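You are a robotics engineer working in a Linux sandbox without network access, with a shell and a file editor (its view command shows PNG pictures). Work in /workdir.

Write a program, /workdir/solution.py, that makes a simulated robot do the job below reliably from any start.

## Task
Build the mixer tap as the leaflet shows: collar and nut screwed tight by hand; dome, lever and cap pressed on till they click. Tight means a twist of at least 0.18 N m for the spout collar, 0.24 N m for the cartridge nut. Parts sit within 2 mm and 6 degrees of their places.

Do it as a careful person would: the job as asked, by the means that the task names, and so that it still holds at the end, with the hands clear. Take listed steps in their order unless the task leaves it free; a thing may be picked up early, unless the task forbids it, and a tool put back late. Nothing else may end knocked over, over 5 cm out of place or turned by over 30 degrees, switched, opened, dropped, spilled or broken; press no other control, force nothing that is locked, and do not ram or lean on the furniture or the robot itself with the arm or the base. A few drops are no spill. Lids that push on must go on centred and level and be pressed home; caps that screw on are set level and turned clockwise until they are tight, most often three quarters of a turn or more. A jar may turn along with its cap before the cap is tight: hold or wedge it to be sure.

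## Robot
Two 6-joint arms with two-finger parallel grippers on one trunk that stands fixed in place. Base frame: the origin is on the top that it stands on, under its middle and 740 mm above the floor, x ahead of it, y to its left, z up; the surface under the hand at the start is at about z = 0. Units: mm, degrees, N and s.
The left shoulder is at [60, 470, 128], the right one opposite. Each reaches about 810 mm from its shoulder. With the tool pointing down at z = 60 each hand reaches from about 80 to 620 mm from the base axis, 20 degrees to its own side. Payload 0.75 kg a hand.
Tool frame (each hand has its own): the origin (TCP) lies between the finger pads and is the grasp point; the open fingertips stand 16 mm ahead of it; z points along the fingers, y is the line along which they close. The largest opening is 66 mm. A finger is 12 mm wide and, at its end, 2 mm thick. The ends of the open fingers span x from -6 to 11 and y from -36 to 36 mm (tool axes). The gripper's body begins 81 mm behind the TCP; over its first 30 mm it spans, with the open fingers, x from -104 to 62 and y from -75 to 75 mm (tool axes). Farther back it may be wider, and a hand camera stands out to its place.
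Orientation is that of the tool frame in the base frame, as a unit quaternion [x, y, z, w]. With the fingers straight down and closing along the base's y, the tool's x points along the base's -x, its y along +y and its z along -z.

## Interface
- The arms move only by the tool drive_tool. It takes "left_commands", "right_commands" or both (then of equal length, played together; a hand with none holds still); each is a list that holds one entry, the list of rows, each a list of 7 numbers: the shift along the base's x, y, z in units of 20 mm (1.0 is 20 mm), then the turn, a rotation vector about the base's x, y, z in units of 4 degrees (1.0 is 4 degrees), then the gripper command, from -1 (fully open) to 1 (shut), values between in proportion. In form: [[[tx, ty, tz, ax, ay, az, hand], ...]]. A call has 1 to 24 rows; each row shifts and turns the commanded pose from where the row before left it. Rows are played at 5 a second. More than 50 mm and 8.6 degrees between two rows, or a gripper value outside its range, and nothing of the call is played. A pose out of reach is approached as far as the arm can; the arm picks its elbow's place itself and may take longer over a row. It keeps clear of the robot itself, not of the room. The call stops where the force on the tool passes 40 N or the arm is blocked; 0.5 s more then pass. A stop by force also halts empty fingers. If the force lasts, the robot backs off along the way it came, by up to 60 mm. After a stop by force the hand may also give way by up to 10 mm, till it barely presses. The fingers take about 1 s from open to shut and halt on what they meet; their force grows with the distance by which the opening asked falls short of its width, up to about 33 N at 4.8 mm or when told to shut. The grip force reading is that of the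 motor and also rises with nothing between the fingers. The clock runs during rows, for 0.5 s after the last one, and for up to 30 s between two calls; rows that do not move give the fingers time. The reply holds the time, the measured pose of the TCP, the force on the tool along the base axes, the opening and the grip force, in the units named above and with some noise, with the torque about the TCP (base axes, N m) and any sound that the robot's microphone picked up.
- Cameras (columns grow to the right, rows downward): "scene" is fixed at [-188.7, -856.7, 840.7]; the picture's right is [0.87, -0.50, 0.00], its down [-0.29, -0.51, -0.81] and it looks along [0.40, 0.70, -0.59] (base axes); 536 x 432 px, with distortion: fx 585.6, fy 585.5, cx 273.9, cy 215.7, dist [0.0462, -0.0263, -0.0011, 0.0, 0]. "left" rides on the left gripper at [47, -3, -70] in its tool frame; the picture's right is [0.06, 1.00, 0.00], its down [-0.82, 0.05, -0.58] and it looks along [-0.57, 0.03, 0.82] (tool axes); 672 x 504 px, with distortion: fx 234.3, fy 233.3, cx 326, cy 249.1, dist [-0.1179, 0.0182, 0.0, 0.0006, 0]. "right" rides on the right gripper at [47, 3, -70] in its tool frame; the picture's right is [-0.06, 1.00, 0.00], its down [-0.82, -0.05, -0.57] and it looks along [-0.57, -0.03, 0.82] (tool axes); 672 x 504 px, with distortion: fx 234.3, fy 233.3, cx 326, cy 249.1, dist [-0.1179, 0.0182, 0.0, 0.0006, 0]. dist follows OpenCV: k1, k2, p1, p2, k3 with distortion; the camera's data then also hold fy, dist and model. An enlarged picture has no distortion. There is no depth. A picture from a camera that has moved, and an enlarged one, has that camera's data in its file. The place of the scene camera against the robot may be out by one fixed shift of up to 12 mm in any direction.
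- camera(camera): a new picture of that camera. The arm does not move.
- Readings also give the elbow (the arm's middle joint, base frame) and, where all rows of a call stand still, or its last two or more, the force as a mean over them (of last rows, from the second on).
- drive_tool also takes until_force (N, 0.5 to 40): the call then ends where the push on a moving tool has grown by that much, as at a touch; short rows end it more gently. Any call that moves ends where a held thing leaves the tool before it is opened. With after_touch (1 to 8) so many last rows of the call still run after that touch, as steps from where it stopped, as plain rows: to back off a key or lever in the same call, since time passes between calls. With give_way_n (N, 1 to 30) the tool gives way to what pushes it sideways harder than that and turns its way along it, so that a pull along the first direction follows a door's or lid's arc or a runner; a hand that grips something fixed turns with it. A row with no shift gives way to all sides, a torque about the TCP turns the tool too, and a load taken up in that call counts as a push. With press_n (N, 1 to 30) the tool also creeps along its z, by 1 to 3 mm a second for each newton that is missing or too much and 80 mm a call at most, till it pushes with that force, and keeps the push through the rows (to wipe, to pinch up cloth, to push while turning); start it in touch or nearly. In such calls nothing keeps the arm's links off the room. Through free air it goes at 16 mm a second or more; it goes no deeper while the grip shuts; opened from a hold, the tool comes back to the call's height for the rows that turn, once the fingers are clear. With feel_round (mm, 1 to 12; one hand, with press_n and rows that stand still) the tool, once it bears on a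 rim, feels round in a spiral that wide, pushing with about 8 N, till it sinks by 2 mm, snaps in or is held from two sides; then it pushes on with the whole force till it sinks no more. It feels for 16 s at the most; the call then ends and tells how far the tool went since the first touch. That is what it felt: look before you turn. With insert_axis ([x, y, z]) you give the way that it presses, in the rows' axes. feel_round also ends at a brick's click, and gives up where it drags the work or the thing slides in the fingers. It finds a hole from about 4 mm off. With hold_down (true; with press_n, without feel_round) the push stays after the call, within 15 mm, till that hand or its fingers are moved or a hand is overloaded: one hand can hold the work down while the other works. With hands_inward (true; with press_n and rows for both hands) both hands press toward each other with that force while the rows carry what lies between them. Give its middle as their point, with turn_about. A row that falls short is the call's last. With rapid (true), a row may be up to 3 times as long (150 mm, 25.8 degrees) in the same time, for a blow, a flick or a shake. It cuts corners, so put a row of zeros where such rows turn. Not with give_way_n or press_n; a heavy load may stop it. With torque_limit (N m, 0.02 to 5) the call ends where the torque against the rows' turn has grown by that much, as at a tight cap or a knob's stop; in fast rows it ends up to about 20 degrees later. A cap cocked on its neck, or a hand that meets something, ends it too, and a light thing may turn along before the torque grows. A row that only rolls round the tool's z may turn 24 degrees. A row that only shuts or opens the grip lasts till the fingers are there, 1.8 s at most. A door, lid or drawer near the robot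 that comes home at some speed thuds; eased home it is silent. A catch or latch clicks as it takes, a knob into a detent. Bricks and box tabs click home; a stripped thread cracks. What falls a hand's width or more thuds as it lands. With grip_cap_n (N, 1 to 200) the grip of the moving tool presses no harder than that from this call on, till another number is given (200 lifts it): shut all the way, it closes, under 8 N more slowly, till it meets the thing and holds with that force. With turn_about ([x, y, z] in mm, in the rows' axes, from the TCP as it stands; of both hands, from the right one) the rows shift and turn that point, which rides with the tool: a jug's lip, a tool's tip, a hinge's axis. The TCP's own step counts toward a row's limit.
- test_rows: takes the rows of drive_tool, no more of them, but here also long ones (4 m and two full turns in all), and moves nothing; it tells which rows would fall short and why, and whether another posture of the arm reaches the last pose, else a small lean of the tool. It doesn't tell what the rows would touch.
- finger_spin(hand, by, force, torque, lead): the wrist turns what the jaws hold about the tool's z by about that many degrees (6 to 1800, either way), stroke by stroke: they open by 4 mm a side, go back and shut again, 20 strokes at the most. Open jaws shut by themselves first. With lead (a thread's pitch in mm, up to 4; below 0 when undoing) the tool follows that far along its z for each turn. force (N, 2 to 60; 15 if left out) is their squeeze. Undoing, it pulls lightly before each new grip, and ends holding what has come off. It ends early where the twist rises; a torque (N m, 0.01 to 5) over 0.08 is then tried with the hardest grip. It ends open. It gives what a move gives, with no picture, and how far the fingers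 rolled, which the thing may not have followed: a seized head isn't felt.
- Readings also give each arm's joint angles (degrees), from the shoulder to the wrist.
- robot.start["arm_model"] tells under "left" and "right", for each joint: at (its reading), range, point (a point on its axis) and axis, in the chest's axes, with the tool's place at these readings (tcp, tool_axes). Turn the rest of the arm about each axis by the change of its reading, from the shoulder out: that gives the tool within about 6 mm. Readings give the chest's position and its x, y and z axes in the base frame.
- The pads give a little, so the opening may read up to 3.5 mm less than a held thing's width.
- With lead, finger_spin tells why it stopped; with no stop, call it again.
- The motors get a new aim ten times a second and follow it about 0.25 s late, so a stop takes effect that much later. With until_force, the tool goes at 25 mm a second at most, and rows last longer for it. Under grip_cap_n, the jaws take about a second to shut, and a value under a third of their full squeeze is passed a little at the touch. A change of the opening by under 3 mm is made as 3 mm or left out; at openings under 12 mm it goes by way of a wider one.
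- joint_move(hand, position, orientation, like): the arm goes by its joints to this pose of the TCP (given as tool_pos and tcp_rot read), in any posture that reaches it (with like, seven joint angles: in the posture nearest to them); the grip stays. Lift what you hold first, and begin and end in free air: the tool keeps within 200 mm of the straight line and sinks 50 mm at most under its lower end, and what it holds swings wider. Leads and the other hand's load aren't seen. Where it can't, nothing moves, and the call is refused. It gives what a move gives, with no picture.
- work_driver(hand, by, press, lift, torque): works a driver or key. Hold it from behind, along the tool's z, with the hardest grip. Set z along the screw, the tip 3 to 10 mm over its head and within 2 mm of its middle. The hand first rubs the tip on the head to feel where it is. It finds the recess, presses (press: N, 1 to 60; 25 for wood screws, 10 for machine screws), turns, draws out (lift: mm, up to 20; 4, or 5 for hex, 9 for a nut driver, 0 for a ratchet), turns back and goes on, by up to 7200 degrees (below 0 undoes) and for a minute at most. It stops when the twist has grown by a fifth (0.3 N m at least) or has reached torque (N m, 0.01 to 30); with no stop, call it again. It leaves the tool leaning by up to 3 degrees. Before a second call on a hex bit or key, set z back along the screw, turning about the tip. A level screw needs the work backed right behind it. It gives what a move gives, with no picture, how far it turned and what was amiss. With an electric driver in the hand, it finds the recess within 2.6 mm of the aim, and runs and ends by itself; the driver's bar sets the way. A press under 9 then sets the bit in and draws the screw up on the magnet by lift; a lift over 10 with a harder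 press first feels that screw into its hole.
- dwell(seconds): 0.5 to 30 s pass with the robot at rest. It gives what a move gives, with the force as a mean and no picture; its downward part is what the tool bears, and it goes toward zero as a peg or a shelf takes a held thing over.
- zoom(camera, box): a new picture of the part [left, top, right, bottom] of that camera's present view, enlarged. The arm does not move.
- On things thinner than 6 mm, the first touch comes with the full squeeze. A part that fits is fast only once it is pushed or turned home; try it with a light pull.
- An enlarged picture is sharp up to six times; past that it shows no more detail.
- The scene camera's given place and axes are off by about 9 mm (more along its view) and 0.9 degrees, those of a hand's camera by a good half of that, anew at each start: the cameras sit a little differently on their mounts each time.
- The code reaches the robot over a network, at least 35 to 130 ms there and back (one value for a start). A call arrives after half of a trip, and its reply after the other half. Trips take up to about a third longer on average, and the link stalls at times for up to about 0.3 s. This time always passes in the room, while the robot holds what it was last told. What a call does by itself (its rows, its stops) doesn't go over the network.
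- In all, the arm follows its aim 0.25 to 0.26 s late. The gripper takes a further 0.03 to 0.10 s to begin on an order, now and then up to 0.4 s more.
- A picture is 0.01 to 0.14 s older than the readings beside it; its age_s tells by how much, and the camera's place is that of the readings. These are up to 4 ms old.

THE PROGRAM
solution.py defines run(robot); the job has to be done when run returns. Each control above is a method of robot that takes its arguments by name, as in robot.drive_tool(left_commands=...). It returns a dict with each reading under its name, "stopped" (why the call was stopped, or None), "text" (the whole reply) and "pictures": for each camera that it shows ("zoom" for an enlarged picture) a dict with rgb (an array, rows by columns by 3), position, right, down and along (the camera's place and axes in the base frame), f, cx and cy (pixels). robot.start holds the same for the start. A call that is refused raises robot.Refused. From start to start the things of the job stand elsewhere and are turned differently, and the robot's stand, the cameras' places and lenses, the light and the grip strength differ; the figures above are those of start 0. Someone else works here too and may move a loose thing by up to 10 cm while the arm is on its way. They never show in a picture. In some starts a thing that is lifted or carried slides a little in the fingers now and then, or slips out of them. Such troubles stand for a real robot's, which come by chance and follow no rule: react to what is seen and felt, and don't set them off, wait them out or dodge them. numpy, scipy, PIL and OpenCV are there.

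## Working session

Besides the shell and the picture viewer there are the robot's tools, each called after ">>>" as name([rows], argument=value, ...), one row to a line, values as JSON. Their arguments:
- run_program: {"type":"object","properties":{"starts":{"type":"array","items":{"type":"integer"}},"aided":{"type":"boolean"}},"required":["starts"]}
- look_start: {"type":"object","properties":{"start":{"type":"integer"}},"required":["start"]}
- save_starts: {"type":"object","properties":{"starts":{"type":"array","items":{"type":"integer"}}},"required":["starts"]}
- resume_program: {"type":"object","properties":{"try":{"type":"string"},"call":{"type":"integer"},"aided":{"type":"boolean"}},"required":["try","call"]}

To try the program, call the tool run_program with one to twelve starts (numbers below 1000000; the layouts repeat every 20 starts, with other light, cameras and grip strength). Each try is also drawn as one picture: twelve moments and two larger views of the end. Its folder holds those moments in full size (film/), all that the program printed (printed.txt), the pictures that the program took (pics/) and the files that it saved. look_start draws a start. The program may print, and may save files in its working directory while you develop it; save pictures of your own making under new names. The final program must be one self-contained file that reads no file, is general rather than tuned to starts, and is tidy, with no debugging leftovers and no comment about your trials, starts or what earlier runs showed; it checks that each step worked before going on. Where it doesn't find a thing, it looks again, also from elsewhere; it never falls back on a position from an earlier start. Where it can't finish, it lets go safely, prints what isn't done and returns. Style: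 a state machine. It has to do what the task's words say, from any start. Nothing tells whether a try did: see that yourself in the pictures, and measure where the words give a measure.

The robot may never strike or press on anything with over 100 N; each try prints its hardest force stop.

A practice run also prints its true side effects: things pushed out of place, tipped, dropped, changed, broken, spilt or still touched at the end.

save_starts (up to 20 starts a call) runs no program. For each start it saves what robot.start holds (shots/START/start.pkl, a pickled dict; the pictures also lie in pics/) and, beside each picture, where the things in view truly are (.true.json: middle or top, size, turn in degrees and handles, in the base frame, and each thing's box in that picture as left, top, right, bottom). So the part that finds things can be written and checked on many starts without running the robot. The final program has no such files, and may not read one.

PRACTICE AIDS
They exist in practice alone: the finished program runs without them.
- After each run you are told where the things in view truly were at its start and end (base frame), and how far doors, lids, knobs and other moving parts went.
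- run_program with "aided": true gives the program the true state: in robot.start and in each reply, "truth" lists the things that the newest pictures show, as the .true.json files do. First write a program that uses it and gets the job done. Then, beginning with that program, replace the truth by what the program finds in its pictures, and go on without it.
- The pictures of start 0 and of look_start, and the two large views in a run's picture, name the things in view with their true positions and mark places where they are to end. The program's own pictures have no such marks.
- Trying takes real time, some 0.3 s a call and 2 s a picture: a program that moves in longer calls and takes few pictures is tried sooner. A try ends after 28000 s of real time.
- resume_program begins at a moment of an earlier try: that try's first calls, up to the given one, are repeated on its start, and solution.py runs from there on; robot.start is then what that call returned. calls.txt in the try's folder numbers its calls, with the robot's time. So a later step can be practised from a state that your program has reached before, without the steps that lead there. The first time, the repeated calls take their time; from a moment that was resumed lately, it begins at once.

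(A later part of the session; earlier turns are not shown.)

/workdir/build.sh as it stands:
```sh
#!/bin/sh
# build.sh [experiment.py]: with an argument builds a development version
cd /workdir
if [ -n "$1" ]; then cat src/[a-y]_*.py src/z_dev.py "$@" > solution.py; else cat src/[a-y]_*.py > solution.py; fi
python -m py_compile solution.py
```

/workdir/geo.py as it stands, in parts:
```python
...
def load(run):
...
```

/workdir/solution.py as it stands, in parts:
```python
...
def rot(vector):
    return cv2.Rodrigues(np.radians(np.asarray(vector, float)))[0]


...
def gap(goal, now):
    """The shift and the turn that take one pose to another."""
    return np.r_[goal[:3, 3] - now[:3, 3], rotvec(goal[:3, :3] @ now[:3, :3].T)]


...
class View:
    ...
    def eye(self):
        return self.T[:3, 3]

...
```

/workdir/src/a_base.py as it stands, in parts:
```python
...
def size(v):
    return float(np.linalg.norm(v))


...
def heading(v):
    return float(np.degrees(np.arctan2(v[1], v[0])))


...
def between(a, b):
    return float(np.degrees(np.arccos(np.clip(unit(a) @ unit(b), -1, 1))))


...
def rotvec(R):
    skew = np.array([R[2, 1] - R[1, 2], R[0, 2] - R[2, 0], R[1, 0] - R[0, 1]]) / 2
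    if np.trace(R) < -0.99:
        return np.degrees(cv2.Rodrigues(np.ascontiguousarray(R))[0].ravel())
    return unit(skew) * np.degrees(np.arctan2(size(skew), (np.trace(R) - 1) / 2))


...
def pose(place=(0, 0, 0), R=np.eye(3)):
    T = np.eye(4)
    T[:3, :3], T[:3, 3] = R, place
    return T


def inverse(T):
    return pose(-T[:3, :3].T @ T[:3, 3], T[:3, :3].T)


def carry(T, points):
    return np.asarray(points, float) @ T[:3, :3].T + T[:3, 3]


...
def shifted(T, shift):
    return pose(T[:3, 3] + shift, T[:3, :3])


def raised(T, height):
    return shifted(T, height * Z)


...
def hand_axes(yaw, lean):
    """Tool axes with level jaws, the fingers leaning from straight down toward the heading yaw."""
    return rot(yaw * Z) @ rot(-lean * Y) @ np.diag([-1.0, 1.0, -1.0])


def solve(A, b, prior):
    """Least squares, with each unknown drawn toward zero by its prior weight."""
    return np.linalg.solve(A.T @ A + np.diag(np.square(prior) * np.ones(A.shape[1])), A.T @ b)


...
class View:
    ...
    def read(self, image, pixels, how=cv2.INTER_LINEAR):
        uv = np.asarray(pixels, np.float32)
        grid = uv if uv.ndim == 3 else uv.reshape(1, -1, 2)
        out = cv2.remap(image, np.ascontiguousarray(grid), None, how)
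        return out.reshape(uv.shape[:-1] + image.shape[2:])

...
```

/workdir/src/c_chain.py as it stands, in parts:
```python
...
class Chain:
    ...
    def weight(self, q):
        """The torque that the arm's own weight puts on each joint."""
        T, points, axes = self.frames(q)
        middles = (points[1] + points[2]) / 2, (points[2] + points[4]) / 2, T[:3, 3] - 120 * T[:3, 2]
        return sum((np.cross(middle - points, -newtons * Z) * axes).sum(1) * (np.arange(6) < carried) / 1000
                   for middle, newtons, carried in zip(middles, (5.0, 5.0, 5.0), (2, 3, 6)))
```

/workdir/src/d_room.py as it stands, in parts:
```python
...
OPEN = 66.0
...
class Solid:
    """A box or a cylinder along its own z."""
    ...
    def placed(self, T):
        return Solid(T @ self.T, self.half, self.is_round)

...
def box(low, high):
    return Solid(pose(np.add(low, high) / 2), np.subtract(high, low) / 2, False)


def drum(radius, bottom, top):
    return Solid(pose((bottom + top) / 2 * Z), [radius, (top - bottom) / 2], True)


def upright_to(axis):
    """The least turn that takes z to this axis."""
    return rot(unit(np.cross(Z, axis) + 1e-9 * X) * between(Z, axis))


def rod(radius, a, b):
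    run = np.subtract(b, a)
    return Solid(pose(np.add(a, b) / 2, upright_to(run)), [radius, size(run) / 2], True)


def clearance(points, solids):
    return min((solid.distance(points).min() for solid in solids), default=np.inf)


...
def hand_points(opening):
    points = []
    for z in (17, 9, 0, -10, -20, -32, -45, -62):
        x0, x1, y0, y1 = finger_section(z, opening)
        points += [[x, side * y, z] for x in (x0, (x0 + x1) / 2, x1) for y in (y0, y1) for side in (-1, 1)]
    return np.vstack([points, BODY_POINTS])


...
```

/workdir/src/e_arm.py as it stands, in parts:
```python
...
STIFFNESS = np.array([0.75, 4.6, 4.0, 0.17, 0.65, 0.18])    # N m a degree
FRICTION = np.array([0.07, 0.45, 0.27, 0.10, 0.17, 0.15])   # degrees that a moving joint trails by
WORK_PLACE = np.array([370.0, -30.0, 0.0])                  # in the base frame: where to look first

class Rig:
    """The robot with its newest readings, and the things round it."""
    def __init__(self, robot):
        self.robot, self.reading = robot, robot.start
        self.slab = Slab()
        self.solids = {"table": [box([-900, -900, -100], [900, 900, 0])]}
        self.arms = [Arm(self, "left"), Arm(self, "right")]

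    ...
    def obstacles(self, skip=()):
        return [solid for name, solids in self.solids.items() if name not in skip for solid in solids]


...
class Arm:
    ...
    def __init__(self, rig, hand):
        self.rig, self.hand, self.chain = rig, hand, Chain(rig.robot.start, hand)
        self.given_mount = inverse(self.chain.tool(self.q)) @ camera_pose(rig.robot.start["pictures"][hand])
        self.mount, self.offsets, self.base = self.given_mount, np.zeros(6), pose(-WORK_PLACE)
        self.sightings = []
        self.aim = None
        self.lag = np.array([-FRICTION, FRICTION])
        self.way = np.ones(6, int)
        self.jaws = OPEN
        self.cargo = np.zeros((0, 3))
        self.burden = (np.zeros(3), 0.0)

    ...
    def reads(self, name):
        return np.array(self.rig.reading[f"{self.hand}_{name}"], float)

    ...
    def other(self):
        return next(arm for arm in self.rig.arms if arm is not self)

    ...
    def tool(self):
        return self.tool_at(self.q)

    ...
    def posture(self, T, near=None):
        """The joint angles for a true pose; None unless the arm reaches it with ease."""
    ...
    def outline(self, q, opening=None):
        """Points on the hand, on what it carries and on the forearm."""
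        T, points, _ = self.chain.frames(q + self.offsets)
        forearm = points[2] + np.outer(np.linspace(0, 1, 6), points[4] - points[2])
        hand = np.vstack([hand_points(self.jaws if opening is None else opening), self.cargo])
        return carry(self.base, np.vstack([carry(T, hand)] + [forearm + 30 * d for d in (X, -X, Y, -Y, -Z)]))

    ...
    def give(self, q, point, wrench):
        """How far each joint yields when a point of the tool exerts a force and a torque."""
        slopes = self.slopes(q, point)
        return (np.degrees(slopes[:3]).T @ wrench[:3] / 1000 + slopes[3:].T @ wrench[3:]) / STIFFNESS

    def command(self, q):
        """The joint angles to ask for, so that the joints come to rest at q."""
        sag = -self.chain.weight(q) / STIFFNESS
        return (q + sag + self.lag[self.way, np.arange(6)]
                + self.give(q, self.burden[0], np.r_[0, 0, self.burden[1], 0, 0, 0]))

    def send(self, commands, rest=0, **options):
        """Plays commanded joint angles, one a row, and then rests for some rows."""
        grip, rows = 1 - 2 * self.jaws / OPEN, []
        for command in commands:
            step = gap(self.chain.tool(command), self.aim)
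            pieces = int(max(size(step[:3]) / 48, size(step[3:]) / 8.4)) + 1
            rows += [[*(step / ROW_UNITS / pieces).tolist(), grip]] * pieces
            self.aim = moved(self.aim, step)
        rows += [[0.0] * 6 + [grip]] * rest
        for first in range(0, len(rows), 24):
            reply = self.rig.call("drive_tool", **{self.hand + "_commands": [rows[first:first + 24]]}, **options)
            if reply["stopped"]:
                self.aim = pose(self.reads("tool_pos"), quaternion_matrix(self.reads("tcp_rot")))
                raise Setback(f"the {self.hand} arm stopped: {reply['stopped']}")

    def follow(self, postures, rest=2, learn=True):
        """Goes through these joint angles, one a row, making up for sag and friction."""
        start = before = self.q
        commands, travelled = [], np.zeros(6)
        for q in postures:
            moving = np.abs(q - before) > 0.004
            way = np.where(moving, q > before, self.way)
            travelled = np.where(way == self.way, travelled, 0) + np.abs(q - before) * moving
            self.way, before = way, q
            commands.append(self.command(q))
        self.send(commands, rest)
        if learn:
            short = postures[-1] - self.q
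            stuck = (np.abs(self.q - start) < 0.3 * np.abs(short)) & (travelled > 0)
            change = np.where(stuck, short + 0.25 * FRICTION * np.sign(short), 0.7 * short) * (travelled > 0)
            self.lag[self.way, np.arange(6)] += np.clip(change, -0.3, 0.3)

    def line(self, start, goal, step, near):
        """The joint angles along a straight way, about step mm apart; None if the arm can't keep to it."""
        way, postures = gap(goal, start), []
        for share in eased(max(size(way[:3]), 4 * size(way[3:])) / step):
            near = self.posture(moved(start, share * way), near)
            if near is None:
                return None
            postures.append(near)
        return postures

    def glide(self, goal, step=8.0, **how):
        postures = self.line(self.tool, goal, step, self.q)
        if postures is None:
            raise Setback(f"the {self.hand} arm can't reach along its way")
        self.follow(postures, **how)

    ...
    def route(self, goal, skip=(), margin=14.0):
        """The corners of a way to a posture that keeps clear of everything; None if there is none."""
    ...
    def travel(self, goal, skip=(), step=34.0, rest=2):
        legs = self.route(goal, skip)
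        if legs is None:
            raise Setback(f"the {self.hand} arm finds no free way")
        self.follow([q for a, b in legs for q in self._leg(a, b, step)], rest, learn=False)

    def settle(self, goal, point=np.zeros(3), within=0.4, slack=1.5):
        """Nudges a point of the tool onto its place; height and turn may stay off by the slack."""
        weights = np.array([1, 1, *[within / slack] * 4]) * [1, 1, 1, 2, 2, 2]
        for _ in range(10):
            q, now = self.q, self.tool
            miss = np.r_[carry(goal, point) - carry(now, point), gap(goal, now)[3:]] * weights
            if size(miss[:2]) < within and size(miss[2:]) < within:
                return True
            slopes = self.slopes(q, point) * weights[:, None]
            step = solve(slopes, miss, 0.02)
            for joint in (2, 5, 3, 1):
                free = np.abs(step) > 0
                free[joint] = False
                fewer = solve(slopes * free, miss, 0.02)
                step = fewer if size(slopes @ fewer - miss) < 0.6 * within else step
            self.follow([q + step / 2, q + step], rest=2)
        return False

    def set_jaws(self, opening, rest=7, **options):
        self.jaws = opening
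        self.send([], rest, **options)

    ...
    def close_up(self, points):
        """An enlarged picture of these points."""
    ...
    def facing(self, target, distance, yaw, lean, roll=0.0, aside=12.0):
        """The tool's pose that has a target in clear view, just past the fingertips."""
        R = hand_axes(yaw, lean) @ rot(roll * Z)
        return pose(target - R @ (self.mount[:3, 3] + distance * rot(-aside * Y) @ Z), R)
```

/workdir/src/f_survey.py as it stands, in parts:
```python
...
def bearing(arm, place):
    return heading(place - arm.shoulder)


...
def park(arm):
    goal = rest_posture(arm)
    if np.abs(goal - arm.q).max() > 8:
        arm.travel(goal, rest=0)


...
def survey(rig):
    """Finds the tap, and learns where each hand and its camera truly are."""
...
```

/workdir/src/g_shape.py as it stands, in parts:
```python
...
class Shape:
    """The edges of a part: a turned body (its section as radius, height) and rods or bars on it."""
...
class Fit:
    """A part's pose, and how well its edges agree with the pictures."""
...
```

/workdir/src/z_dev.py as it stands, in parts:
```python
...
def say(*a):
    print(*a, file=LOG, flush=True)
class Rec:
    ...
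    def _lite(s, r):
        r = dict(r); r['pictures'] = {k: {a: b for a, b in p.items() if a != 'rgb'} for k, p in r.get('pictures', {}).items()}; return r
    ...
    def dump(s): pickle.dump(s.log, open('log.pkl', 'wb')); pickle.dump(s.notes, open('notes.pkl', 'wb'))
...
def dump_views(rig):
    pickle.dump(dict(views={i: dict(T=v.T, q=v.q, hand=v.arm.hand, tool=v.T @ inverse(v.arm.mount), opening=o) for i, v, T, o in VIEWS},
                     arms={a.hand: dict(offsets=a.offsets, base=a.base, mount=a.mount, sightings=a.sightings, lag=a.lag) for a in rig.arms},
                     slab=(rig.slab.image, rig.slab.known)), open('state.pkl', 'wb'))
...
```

View /workdir/v/a.png

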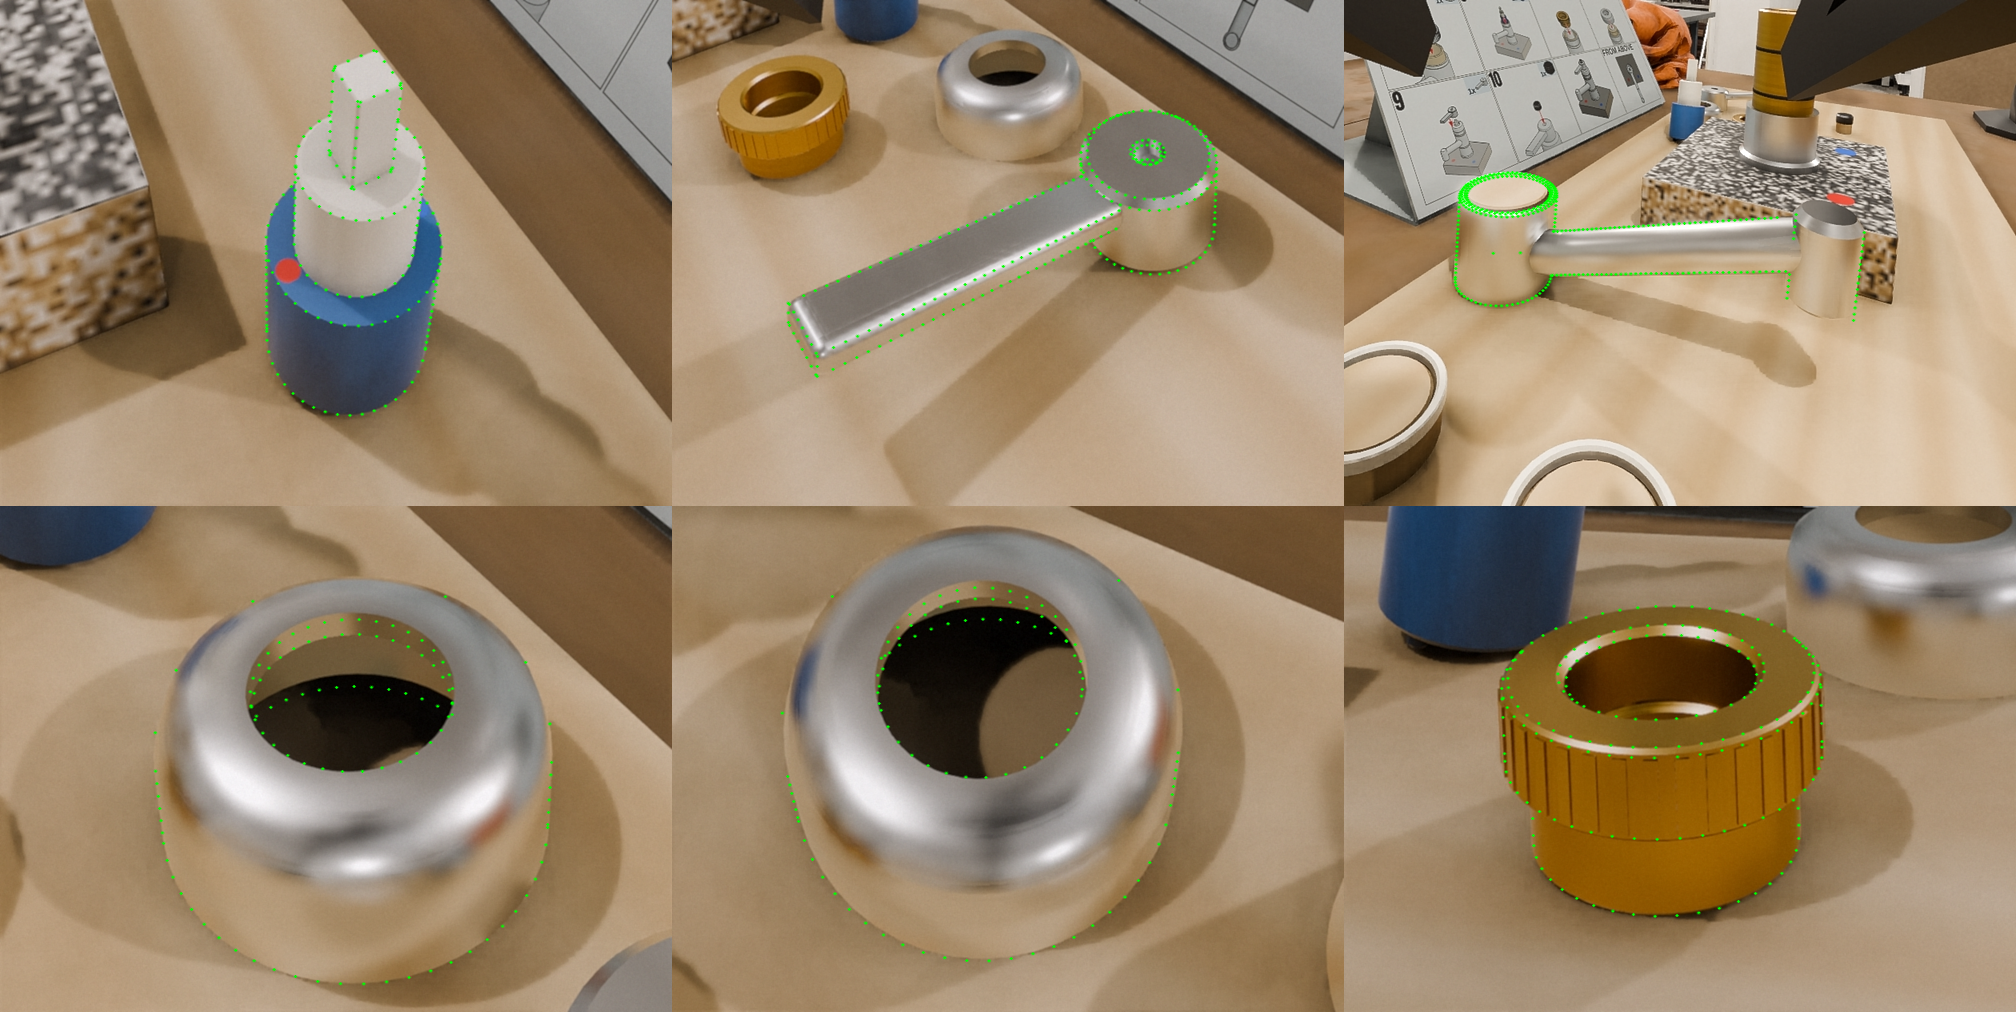

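```bash
cd /workdir
cat > src/h_parts.py <<'EOF'


# ---------------------------------------------------------------- the parts

def tube(inner, outer, bottom, top, chamfer):
    return [(inner + chamfer, bottom), (outer, bottom), (outer, top - chamfer), (outer - chamfer, top),
            (inner + chamfer, top), (inner, top - chamfer), (inner, bottom + chamfer)]


COLUMN = Shape([(0, 116), (0, 50), (29, 50), (29, 54), (26, 54), (26, 90), (22, 90), (22, 161.8), (20.8, 163),
                (19.2, 163), (18, 161.8), (18, 116)])
RING = Shape(tube(22.4, 26, 0, 5, 0.8))
SPOUT = Shape(tube(22.4, 26, 0, 48, 1.0),
              [rod(10.3, [-26, 0, 21], [-148, 0, 65.5]), drum(13, 42, 82).placed(pose(-160 * X))])
COLLAR = Shape(tube(22.4, 26.1, 0, 14, 0.9))
CARTRIDGE = Shape([(0, 4.7), (17.5, 4.7), (17.5, 39), (12, 39), (12, 63.4), (0, 63.4)],
                  [box([-4.3, -4.3, 63.4], [4.3, 4.3, 87])])
NUT = Shape([(12.4, 0), (17.4, 0), (17.4, 11.3), (20.6, 11.3), (20.6, 21.2), (19.8, 22), (13.4, 22), (12.4, 21)])
DOME = Shape([(23.3, 0), (26, 0), (26, 12), (25.7, 14.1), (24.9, 16), (23.7, 17.7), (22, 18.9), (20.1, 19.7), (18, 20),
              (13.6, 20), (13.6, 17.4), (23.3, 17.4)])
LEVER = Shape([(0, 0), (19, 0), (19, 24.5), (17, 26.5), (4.8, 26.5), (3.8, 25.5), (3.8, 20), (0, 20)],
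              [Solid(pose([-58.4, 0, 29], rot(12 * Y)), [44, 7.9, 3], False)])
CAP = Shape([(0, 0), (9.5, 0), (9.5, 7.9), (8, 9.4), (0, 9.4)])


class Part:
    """A part, with what the leaflet says of it and where it is believed to be.

    seat and entry are the heights of its own origin when it is home and when it first meets the tap;
    grip is the height on it where the pads go, and turn its angle when home (None if that is free).
    """

    def __init__(self, name, shape, seat, entry, grip, width, turn=None, lift=20.0):
        self.name, self.shape, self.seat, self.entry = name, shape, seat, entry
        self.grip, self.width, self.turn, self.lift = grip, width, turn, lift
        self.T = None

    def solids(self):
        return [solid.placed(self.T) for solid in self.shape.solids]

    def at(self, height, turn=0.0):
        """Its pose on the tap's axis."""
        return pose(height * Z, rot((turn if self.turn is None else self.turn) * Z))


def leaflet_parts():
    return [Part("lower slide ring", RING, 90, 163, 2.5, 52),
            Part("spout", SPOUT, 95, 163, 34, 52, turn=0, lift=62),
            Part("upper slide ring", RING, 143, 163, 2.5, 52),
            Part("collar", COLLAR, 148, 163, 9.5, 52),
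            Part("cartridge", CARTRIDGE, 113, 163, 60, 24, turn=-90),
            Part("nut", NUT, 152, 200, 17.5, 41),
            Part("dome", DOME, 162, 183, 9.5, 52),
            Part("lever", LEVER, 183, 200, 14, 38, turn=0, lift=35),
            Part("cap", CAP, 209.5, 214.5, 6.5, 19)]
EOF
cat > src/j_handle.py <<'EOF'


# ---------------------------------------------------------------- taking and setting parts

PAD = np.array([3.3, 0.0, 12.0])    # the middle of the grip, in the tool's frame


def grasp_pose(part, T, yaw, lean):
    """The tool's pose that holds a part standing at T."""
    R = upright_to(T[:3, 2]) @ hand_axes(yaw, lean)
    return pose(carry(T, part.grip * Z) - R @ PAD, R)


def strain(arm, q):
    """How awkward a posture is."""
    stretch = arm.chain.stretch(arm.chain.tool(q))
    return (q[3] / 60) ** 2 + (max(0, 50 - q[4]) / 20) ** 2 + (max(0, stretch - 540) / 30) ** 2


def cost_at(arm, T, opening, solids, least):
    """The strain of holding the tool there, and of being near things; infinite if it won't do."""
    q = arm.posture(T)
    if q is None:
        return np.inf
    room = clearance(carry(T, hand_points(opening)), solids)
    return strain(arm, q) + (max(0, least + 5 - room) / 4) ** 2 if room > least else np.inf


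def setting_turn(arm, part, held, solids):
    """The cost and the best angle for setting a part that is held so in the tool."""
    inward = bearing(arm, np.zeros(3)) - heading((inverse(held))[:3, 1]) + 90
    turns = [part.turn] if part.turn is not None else inward + np.arange(-45, 46, 15)
    return min((sum(cost_at(arm, part.at(height, turn) @ inverse(held), part.width, solids, 2)
                    for height in (part.entry + 12, part.seat + 5)) / 2, turn) for turn in turns)


def plan_grasp(rig, part, arms=None, leans=range(15, 56, 5), yaws=range(-90, 91, 15)):
    """The arm and the tool's pose to take a part with, so that it can also be set on the tap."""
    around = rig.obstacles([part.name, part.name + " stand"])
    tap = [solid for name in ("slab", "column") for solid in rig.solids[name]]
    plans = []
    for arm in arms or rig.arms:
        for lean in leans:
            for yaw in bearing(arm, part.T[:3, 3]) + np.array(yaws):
                T = grasp_pose(part, part.T, yaw, lean)
                cost = (lean / 35) ** 2 + cost_at(arm, T, min(OPEN, part.width + 16), around, 1)
                if cost < np.inf and arm.posture(raised(T, part.lift + 15)) is not None:
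                    plans.append((cost, arm, T))
    plans = sorted(plans, key=lambda plan: plan[0])
    best = (np.inf, None, None)
    for cost, arm, T in plans:
        if cost < best[0]:
            cost += setting_turn(arm, part, inverse(T) @ part.T, tap)[0]
            best = min(best, (cost, arm, T), key=lambda plan: plan[0])
    return best[1:]


def viewpoint(arm, target, distance, yaws=(0, -30, 30, -60, 60), leans=(10, 20, 30, 40, 50)):
    """A posture from which this hand's camera has the target in clear view; None if there is none."""
    solids = arm.rig.obstacles() + arm.other.solids()
    options = []
    for lean in leans:
        for yaw in yaws:
            for farther in (0, 50, 100):
                T = arm.facing(target, distance + farther, bearing(arm, target) + yaw, lean)
                q = arm.posture(T)
                if q is not None and clearance(arm.outline(q), solids) > 20:
                    options.append((strain(arm, q) / 3 + abs(lean - leans[0]) / 15 + abs(yaw - yaws[0]) / 30 + farther / 40, q))
                    break
    return next((q for _, q in sorted(options, key=lambda option: option[0])[:6] if arm.route(q)), None)


def frame_for(shape, T, margin):
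    return (carry(T, shape.skin)[::3, None] + margin * np.vstack([np.eye(3), -np.eye(3)])).reshape(-1, 3)
EOF
cat >> src/z_dev.py <<'EOF'
import os, collections
TIMES = collections.Counter()
_old_call = Rig.call
def _new_call(self, name, **kw):
    t = time.time()
    try: return _old_call(self, name, **kw)
    finally: TIMES[name] += time.time() - t; TIMES['n_' + name] += 1
Rig.call = _new_call
RESUME = None
def checkpoint(rig, name):
    n = len(rig.robot.log) - 1 + (rig.calls0 if hasattr(rig, 'calls0') else 0)
    d = dict(n=n, start={k: v for k, v in rig.start.items()}, slab=(rig.slab.image, rig.slab.known),
             solids={k: [(s.T, s.half, s.is_round) for s in v] for k, v in rig.solids.items()},
             arms=[{k: v for k, v in a.__dict__.items() if k not in ('rig', 'chain')} for a in rig.arms],
             parts=[{k: v for k, v in p.__dict__.items() if k in ('T',)} for p in rig.parts], extra=getattr(rig, 'extra', None), reading=rig.robot._lite(rig.reading))
    pickle.dump(d, open(f'ck_{name}.pkl', 'wb')); say('CHECKPOINT', name, 'call', n, 'time', rig.reading['time_s'], 'real', round(time.time() - T0))
def restore(robot, path):
    d = pickle.load(open(path, 'rb')); now = robot.start; robot.start = d['start']; rig = Rig(robot); rig.calls0 = d['n']
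    rig.reading = now if 'left_tool_pos' in now else d['reading']
    rig.slab.image, rig.slab.known = d['slab']; rig.solids = {k: [Solid(*s) for s in v] for k, v in d['solids'].items()}
    for a, s in zip(rig.arms, d['arms']): a.__dict__.update(s)
    for p, s in zip(rig.parts, d['parts']): p.__dict__.update(s)
    rig.extra = d['extra']
    return rig
def origin(rig):
    return np.array([*[t for t in rig.start['truth'] if t['name'] == 'tap body'][0]['centre'][:2], 0.])
T0 = time.time()
def run(robot):
    robot = Rec(robot); rig = restore(robot, RESUME) if RESUME else Rig(robot)
    try: main(rig)
    except Exception: print(traceback.format_exc()[-600:]); say(traceback.format_exc())
    finally: robot.dump(); dump_views(rig); say('real', round(time.time() - T0), 'cpu', round(time.process_time()), {k: round(v) for k, v in TIMES.items()})
EOF
python - <<'EOF'
p='/workdir/src/e_arm.py'; s=open(p).read()
s=s.replace("self.robot, self.reading = robot, robot.start","self.robot, self.start, self.reading = robot, robot.start, robot.start\n        self.parts = leaflet_parts()")
s=s.replace("rig.robot.start","rig.start")
s=s.replace("FRICTION = np.array([0.07, 0.45, 0.27, 0.10, 0.17, 0.15])","FRICTION = np.array([0.20, 0.70, 0.33, 0.18, 0.20, 0.15])")
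s=s.replace("self.lag = np.array([-FRICTION, FRICTION])","self.trim = np.array([0.0, -0.25, 0.3, 0.0, 0.0, 0.0])")
a=s.index("    def command(self, q)"); b=s.index("    def send(")
s=s[:a]+'''    def command(self, q):
        """The joint angles to ask for, so that the joints come to rest at q."""
        return (q - self.chain.weight(q) / STIFFNESS + self.trim + FRICTION * self.way
                + self.give(q, self.burden[0], np.r_[0, 0, self.burden[1], 0, 0, 0]))

'''+s[b:]
a=s.index("    def follow("); b=s.index("    def line(")
s=s[:a]+'''    def follow(self, postures, rest=2, push=None, learn=True, **options):
        """Goes through these joint angles, one a row, making up for sag and friction.

        push is a point of the tool, and for each row the force and torque that it is to exert.
        """
        start = before = self.q
        commands = []
        for k, q in enumerate(postures):
            self.way, before = np.where(np.abs(q - before) > 0.004, np.sign(q - before), self.way), q
            commands.append(self.command(q) + (self.give(q, push[0], push[1][k]) if push else 0))
        self.send(commands, rest, **options)
        if learn and not push:
            self.trim += np.clip(0.4 * (postures[-1] - self.q), -0.15, 0.15) * (np.abs(postures[-1] - start) > 0.02)

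'''+s[b:]
s=s.replace("self.way = np.ones(6, int)","self.way = np.zeros(6)")
a=s.index("    def settle("); b=s.index("    def set_jaws(")
s=s[:a]+'''    def settle(self, goal, point=PAD, within=0.8, height=2.0, tries=5):
        """Nudges a point of the tool onto its place, moving as few of the sticky joints as it can."""
        weights = np.array([1, 1, within / height, within, within, within / 1.5])
        for _ in range(tries):
            q, now = self.q, self.tool
            miss = np.r_[carry(goal, point) - carry(now, point), gap(goal, now)[3:]] * weights
            if size(miss[:2]) < within and size(miss[2:]) < within:
                return True
            slopes, free = self.slopes(q, point) * weights[:, None], np.ones(6)
            for joint in (5, 3, 4, 2, 1, 0):
                free[joint] = 0
                free[joint] = size(slopes @ solve(slopes * free, miss, 0.05) - miss) > 0.65 * within
            step = solve(slopes * free, miss, 0.05)
            self.follow([q + step / 2, q + step], rest=4)
        return False

'''+s[b:]
s=s.replace("WORK_PLACE =","PAD = np.array([3.3, 0.0, 12.0])                            # the middle of the grip, in the tool's frame\nWORK_PLACE =",1)
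open(p,'w').write(s)
p='/workdir/src/j_handle.py'; s=open(p).read()
s=s.replace("PAD = np.array([3.3, 0.0, 12.0])    # the middle of the grip, in the tool's frame\n\n\n","")
open(p,'w').write(s)
p='/workdir/src/z_dev.py'; s=open(p).read()
s=s.replace("lag=a.lag","trim=a.trim")
open(p,'w').write(s)
EOF
cat > exp/common.py <<'EOF'
NAMES = {'lower slide ring': 'slide ring', 'upper slide ring': 'slide ring', 'spout': 'tap spout', 'collar': 'spout collar', 'cartridge': 'tap cartridge', 'nut': 'cartridge nut', 'dome': 'dome cover', 'lever': 'tap lever', 'cap': 'lever cap'}
def from_truth(rig):
    o = origin(rig)
    for p in rig.parts:
        ts = sorted([t for t in rig.start['truth'] if t['name'] == NAMES[p.name]], key=lambda t: t['centre'][0]); t = ts[-1] if p.name.startswith('upper') else ts[0]
        c = np.array(t['centre']) - o; R = np.eye(3)
        if p.name == 'spout': R = rot(-1.7 * Y)
        if p.name == 'lever': R = rot(-2.5 * Y)
        if p.name == 'cartridge': R = rot(t['yaw'] * Z) @ rot(10.4 * X)
        mid = p.shape.middle if p.name not in ('cap', 'cartridge') else np.array([0, 0, 2. if p.name == 'cap' else 43.5])
        p.T = pose(c - R @ mid, R); rig.solids[p.name] = p.solids()
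    rig.solids['leaflet'] = [box([215, -450, 0], [600, 450, 290])]
    rig.solids['nest'] = [box([-55, -185, 0], [-5, -135, 24])]
def st(T): return np.r_[T[:3, 3], rotvec(T[:3, :3])]
def tell(arm, tag, part=None):
    say(f'{tag:12s}', len(arm.rig.robot.log) - 1, 'part' if part else 'tool', st(arm.tool @ arm.held) if part else st(arm.tool), 'F', arm.reads('contact_force'), 'M', arm.reads('wrist_torque'), 'open', arm.reads('opening'), arm.reads('grasp_force'))
def examine(arm, part, **kw):
    arm.travel(viewpoint(arm, carry(part.T, part.shape.middle), 170, **kw), rest=4)
    v = arm.close_up(frame_for(part.shape, part.T, 10)); f = Fit(part.shape, [v], part.T, 3, (4, 4, 1, 2, 2, 3))
    say('examine', part.name, gap(f.T, part.T), round(f.score, 2), f.count); part.T = f.T; arm.rig.solids[part.name] = part.solids()
def take(rig, part, **kw):
    t = time.time(); arm, T = plan_grasp(rig, part, **kw); say('plan', part.name, arm.hand, heading(T[:3, 1]) - 90, between(T[:3, 2], -Z), round(time.time() - t, 1))
    held = inverse(T) @ part.T; park(arm.other); arm.jaws = OPEN
    examine(arm, part); T = part.T @ inverse(held)
    arm.jaws = min(OPEN, part.width + 16)
    up = part.shape.high - part.grip + 18
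    arm.travel(arm.posture(raised(T, up))); arm.settle(raised(T, up), within=1.5, height=4)
    arm.glide(raised(T, 0.5), 5); say('  miss', gap(T, arm.tool)); ok = arm.settle(T, within=1.0, height=1.5); say('  miss', gap(T, arm.tool), ok)
    arm.set_jaws(0, rest=7); arm.held = inverse(arm.tool) @ part.T; tell(arm, 'closed', part)
    del rig.solids[part.name]
    arm.glide(raised(arm.tool, part.lift), 5, rest=3); tell(arm, 'lifted', part)
    arm.cargo = carry(arm.held, part.shape.skin)
    in_hand(arm, part)
    return arm
def in_hand(arm, part):
    T = arm.tool @ arm.held; v = arm.close_up(frame_for(part.shape, T, 6)); tool = v.T @ inverse(arm.mount)
    f = Fit(part.shape, [v], tool @ arm.held, 3); held = inverse(tool) @ f.T
    say('in hand', part.name, gap(held, arm.held), round(f.score, 2), f.count); arm.held = held
def watch(arm, part, go=True):
    o = arm.other
    if go:
        q = viewpoint(o, np.array([0, 0, 130.]), 230, leans=(40, 50, 30), yaws=(0, -30, 30))
        o.travel(q, rest=4)
    v = o.close_up(np.array([[x, y, z] for x in (-40, 40) for y in (-40, 40) for z in (80, 230)]))
    if part is not None:
        T = arm.tool @ arm.held; f = Fit(part.shape, [v], T, 3, screens=arm.rig.solids['column'][:1] + [drum(21.5, 90, 163)]); say('  watch', st(f.T), 'vs own', gap(f.T, T), round(f.score, 2))
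def hover(arm, part):
    rig = arm.rig; tap = [s for n in ('slab', 'column') for s in rig.solids[n]]
    turn = setting_turn(arm, part, arm.held, tap)[1]; say('turn', turn)
    goal = lambda z: part.at(z, turn) @ inverse(arm.held)
    arm.travel(arm.posture(goal(part.entry + 14)), step=22, rest=3); tell(arm, 'over', part); in_hand(arm, part)
    return goal
def let_go(arm, part, back=45):
    part.T = arm.tool @ arm.held
    arm.set_jaws(min(OPEN, part.width + 16), rest=6); arm.cargo = np.zeros((0, 3)); tell(arm, 'opened')
    T = arm.tool; arm.glide(shifted(T, -back * T[:3, 2]), 8, rest=0); arm.rig.solids[part.name] = part.solids()
EOF
cat > exp/e2.py <<'EOF'
def main(rig):
    survey(rig); from_truth(rig); checkpoint(rig, 'survey')
    part = rig.parts[0]; arm = take(rig, part); goal = hover(arm, part); watch(arm, part); checkpoint(rig, 'ring_over')
    arm.glide(goal(part.entry + 4), 3); ok = arm.settle(goal(part.entry + 4), arm.held[:3, 3], 0.7); tell(arm, f'hover {ok}', part)
    for z in (158, 150, 125, 98):
        arm.glide(goal(z), 2.5, learn=False); tell(arm, f'down {z}', part)
        if z in (158, 98): watch(arm, part, False)
    let_go(arm, part); watch(arm, None, False); checkpoint(rig, 'ring1')
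EOF
./build.sh exp/common.py exp/e2.py
```

```text
(no output)
```

>>> run_program(starts=[0], aided=true)

```text
start 0: the program ran to its end; ended at 77 s after 32 calls; force stops 0; side effects: none; picture: runs/010_start0/film.png
truly, at the start (base frame, mm): slide ring middle [470.0, 255.0, 27.0], turned 180.0 degrees; tap spout middle [416.0, 155.0, 52.0], turned -90.0 degrees; slide ring middle [380.0, 255.0, 27.0], turned 180.0 degrees; tap cartridge middle [479.0, -133.0, 54.0], turned 5.0 degrees; spout collar middle [261.0, 224.0, 19.0], turned 115.0 degrees; cartridge nut middle [420.0, -175.0, 23.0], turned -90.0 degrees; dome cover middle [488.0, -208.0, 22.0], turned -101.0 degrees; tap lever middle [447.0, -275.0, 32.0], turned -90.0 degrees; lever cap middle [330.0, -265.0, 26.0], turned -90.0 degrees; tap body middle [370.0, -15.0, 87.0], turned -90.0 degrees; tap parts board middle [370.0, -15.0, 31.0], turned -90.0 degrees; mixer tap leaflet middle [672.0, -90.0, 133.0], turned -93.0 degrees
truly, at the end (base frame, mm): slide ring middle [470.0, 255.0, 27.0], turned 180.0 degrees; tap spout middle [416.0, 155.0, 52.0], turned -90.0 degrees; slide ring middle [380.0, 255.0, 27.0], turned 180.0 degrees; tap cartridge middle [479.0, -133.0, 54.0], turned 5.0 degrees; spout collar middle [261.0, 224.0, 19.0], turned 115.0 degrees; cartridge nut middle [420.0, -175.0, 23.0], turned -90.0 degrees; dome cover middle [488.0, -208.0, 22.0], turned -101.0 degrees; tap lever middle [447.0, -275.0, 32.0], turned -90.0 degrees; lever cap middle [330.0, -265.0, 26.0], turned -90.0 degrees; tap body middle [370.0, -15.0, 87.0], turned -90.0 degrees; tap parts board middle [370.0, -15.0, 31.0], turned -90.0 degrees; mixer tap leaflet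 middle [672.0, -90.0, 133.0], turned -93.0 degrees
  try: main(rig)
         ~~~~^^^^^
  File "solution.py", line 1257, in main
    part = rig.parts[0]; arm = take(rig, part); goal = hover(arm, part); watch(arm, part); checkpoint(rig, 'ring_over')
                               ~~~~^^^^^^^^^^^
  File "solution.py", line 1220, in take
    t = time.time(); arm, T = plan_grasp(rig, part, **kw); say('plan', part.name, arm.hand, heading(T[:3, 1]) - 90, between(T[:3, 2], -Z), round(time.time() - t, 1))
                                                                                  ^^^^^^^^
AttributeError: 'NoneType' object has no attribute 'hand'
```

```bash
cd /workdir && cat runs/010*/log.txt | cut -c1-220 | head -60
```

```text
CHECKPOINT survey call 32 time 77.0 real 123
Traceback (most recent call last):
  File "solution.py", line 1196, in run
    try: main(rig)
         ~~~~^^^^^
  File "solution.py", line 1257, in main
    part = rig.parts[0]; arm = take(rig, part); goal = hover(arm, part); watch(arm, part); checkpoint(rig, 'ring_over')
                               ~~~~^^^^^^^^^^^
  File "solution.py", line 1220, in take
    t = time.time(); arm, T = plan_grasp(rig, part, **kw); say('plan', part.name, arm.hand, heading(T[:3, 1]) - 90, between(T[:3, 2], -Z), round(time.time() - t, 1))
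                                                                                  ^^^^^^^^
AttributeError: 'NoneType' object has no attribute 'hand'

real 130 cpu 30 {'joint_move': 2, 'n_joint_move': 2, 'drive_tool': 85, 'n_drive_tool': 18, 'camera': 15, 'n_camera': 12}
```

```bash
cd /workdir; ls src exp runs; wc -l src/*.py exp/*.py; cat build.sh
```

```text
exp:
common.py
e1.py
e2.py

runs:
002_start0
003_start0
004_start0
005_start0
005_start1
005_start3
006_start0
006_start3
007_start0
008_start1
008_start5
009_start0
010_start0

src:
a_base.py
b_slab.py
c_chain.py
d_room.py
e_arm.py
f_survey.py
g_shape.py
h_parts.py
j_handle.py
z_dev.py
  199 src/a_base.py
  174 src/b_slab.py
   63 src/c_chain.py
  104 src/d_room.py
  280 src/e_arm.py
   77 src/f_survey.py
  102 src/g_shape.py
   55 src/h_parts.py
   71 src/j_handle.py
   73 src/z_dev.py
   56 exp/common.py
   32 exp/e1.py
    8 exp/e2.py
 1294 total
#!/bin/sh
# build.sh [experiment.py]: with an argument builds a development version
cd /workdir
if [ -n "$1" ]; then cat src/[a-y]_*.py src/z_dev.py "$@" > solution.py; else cat src/[a-y]_*.py > solution.py; fi
python -m py_compile solution.py
```

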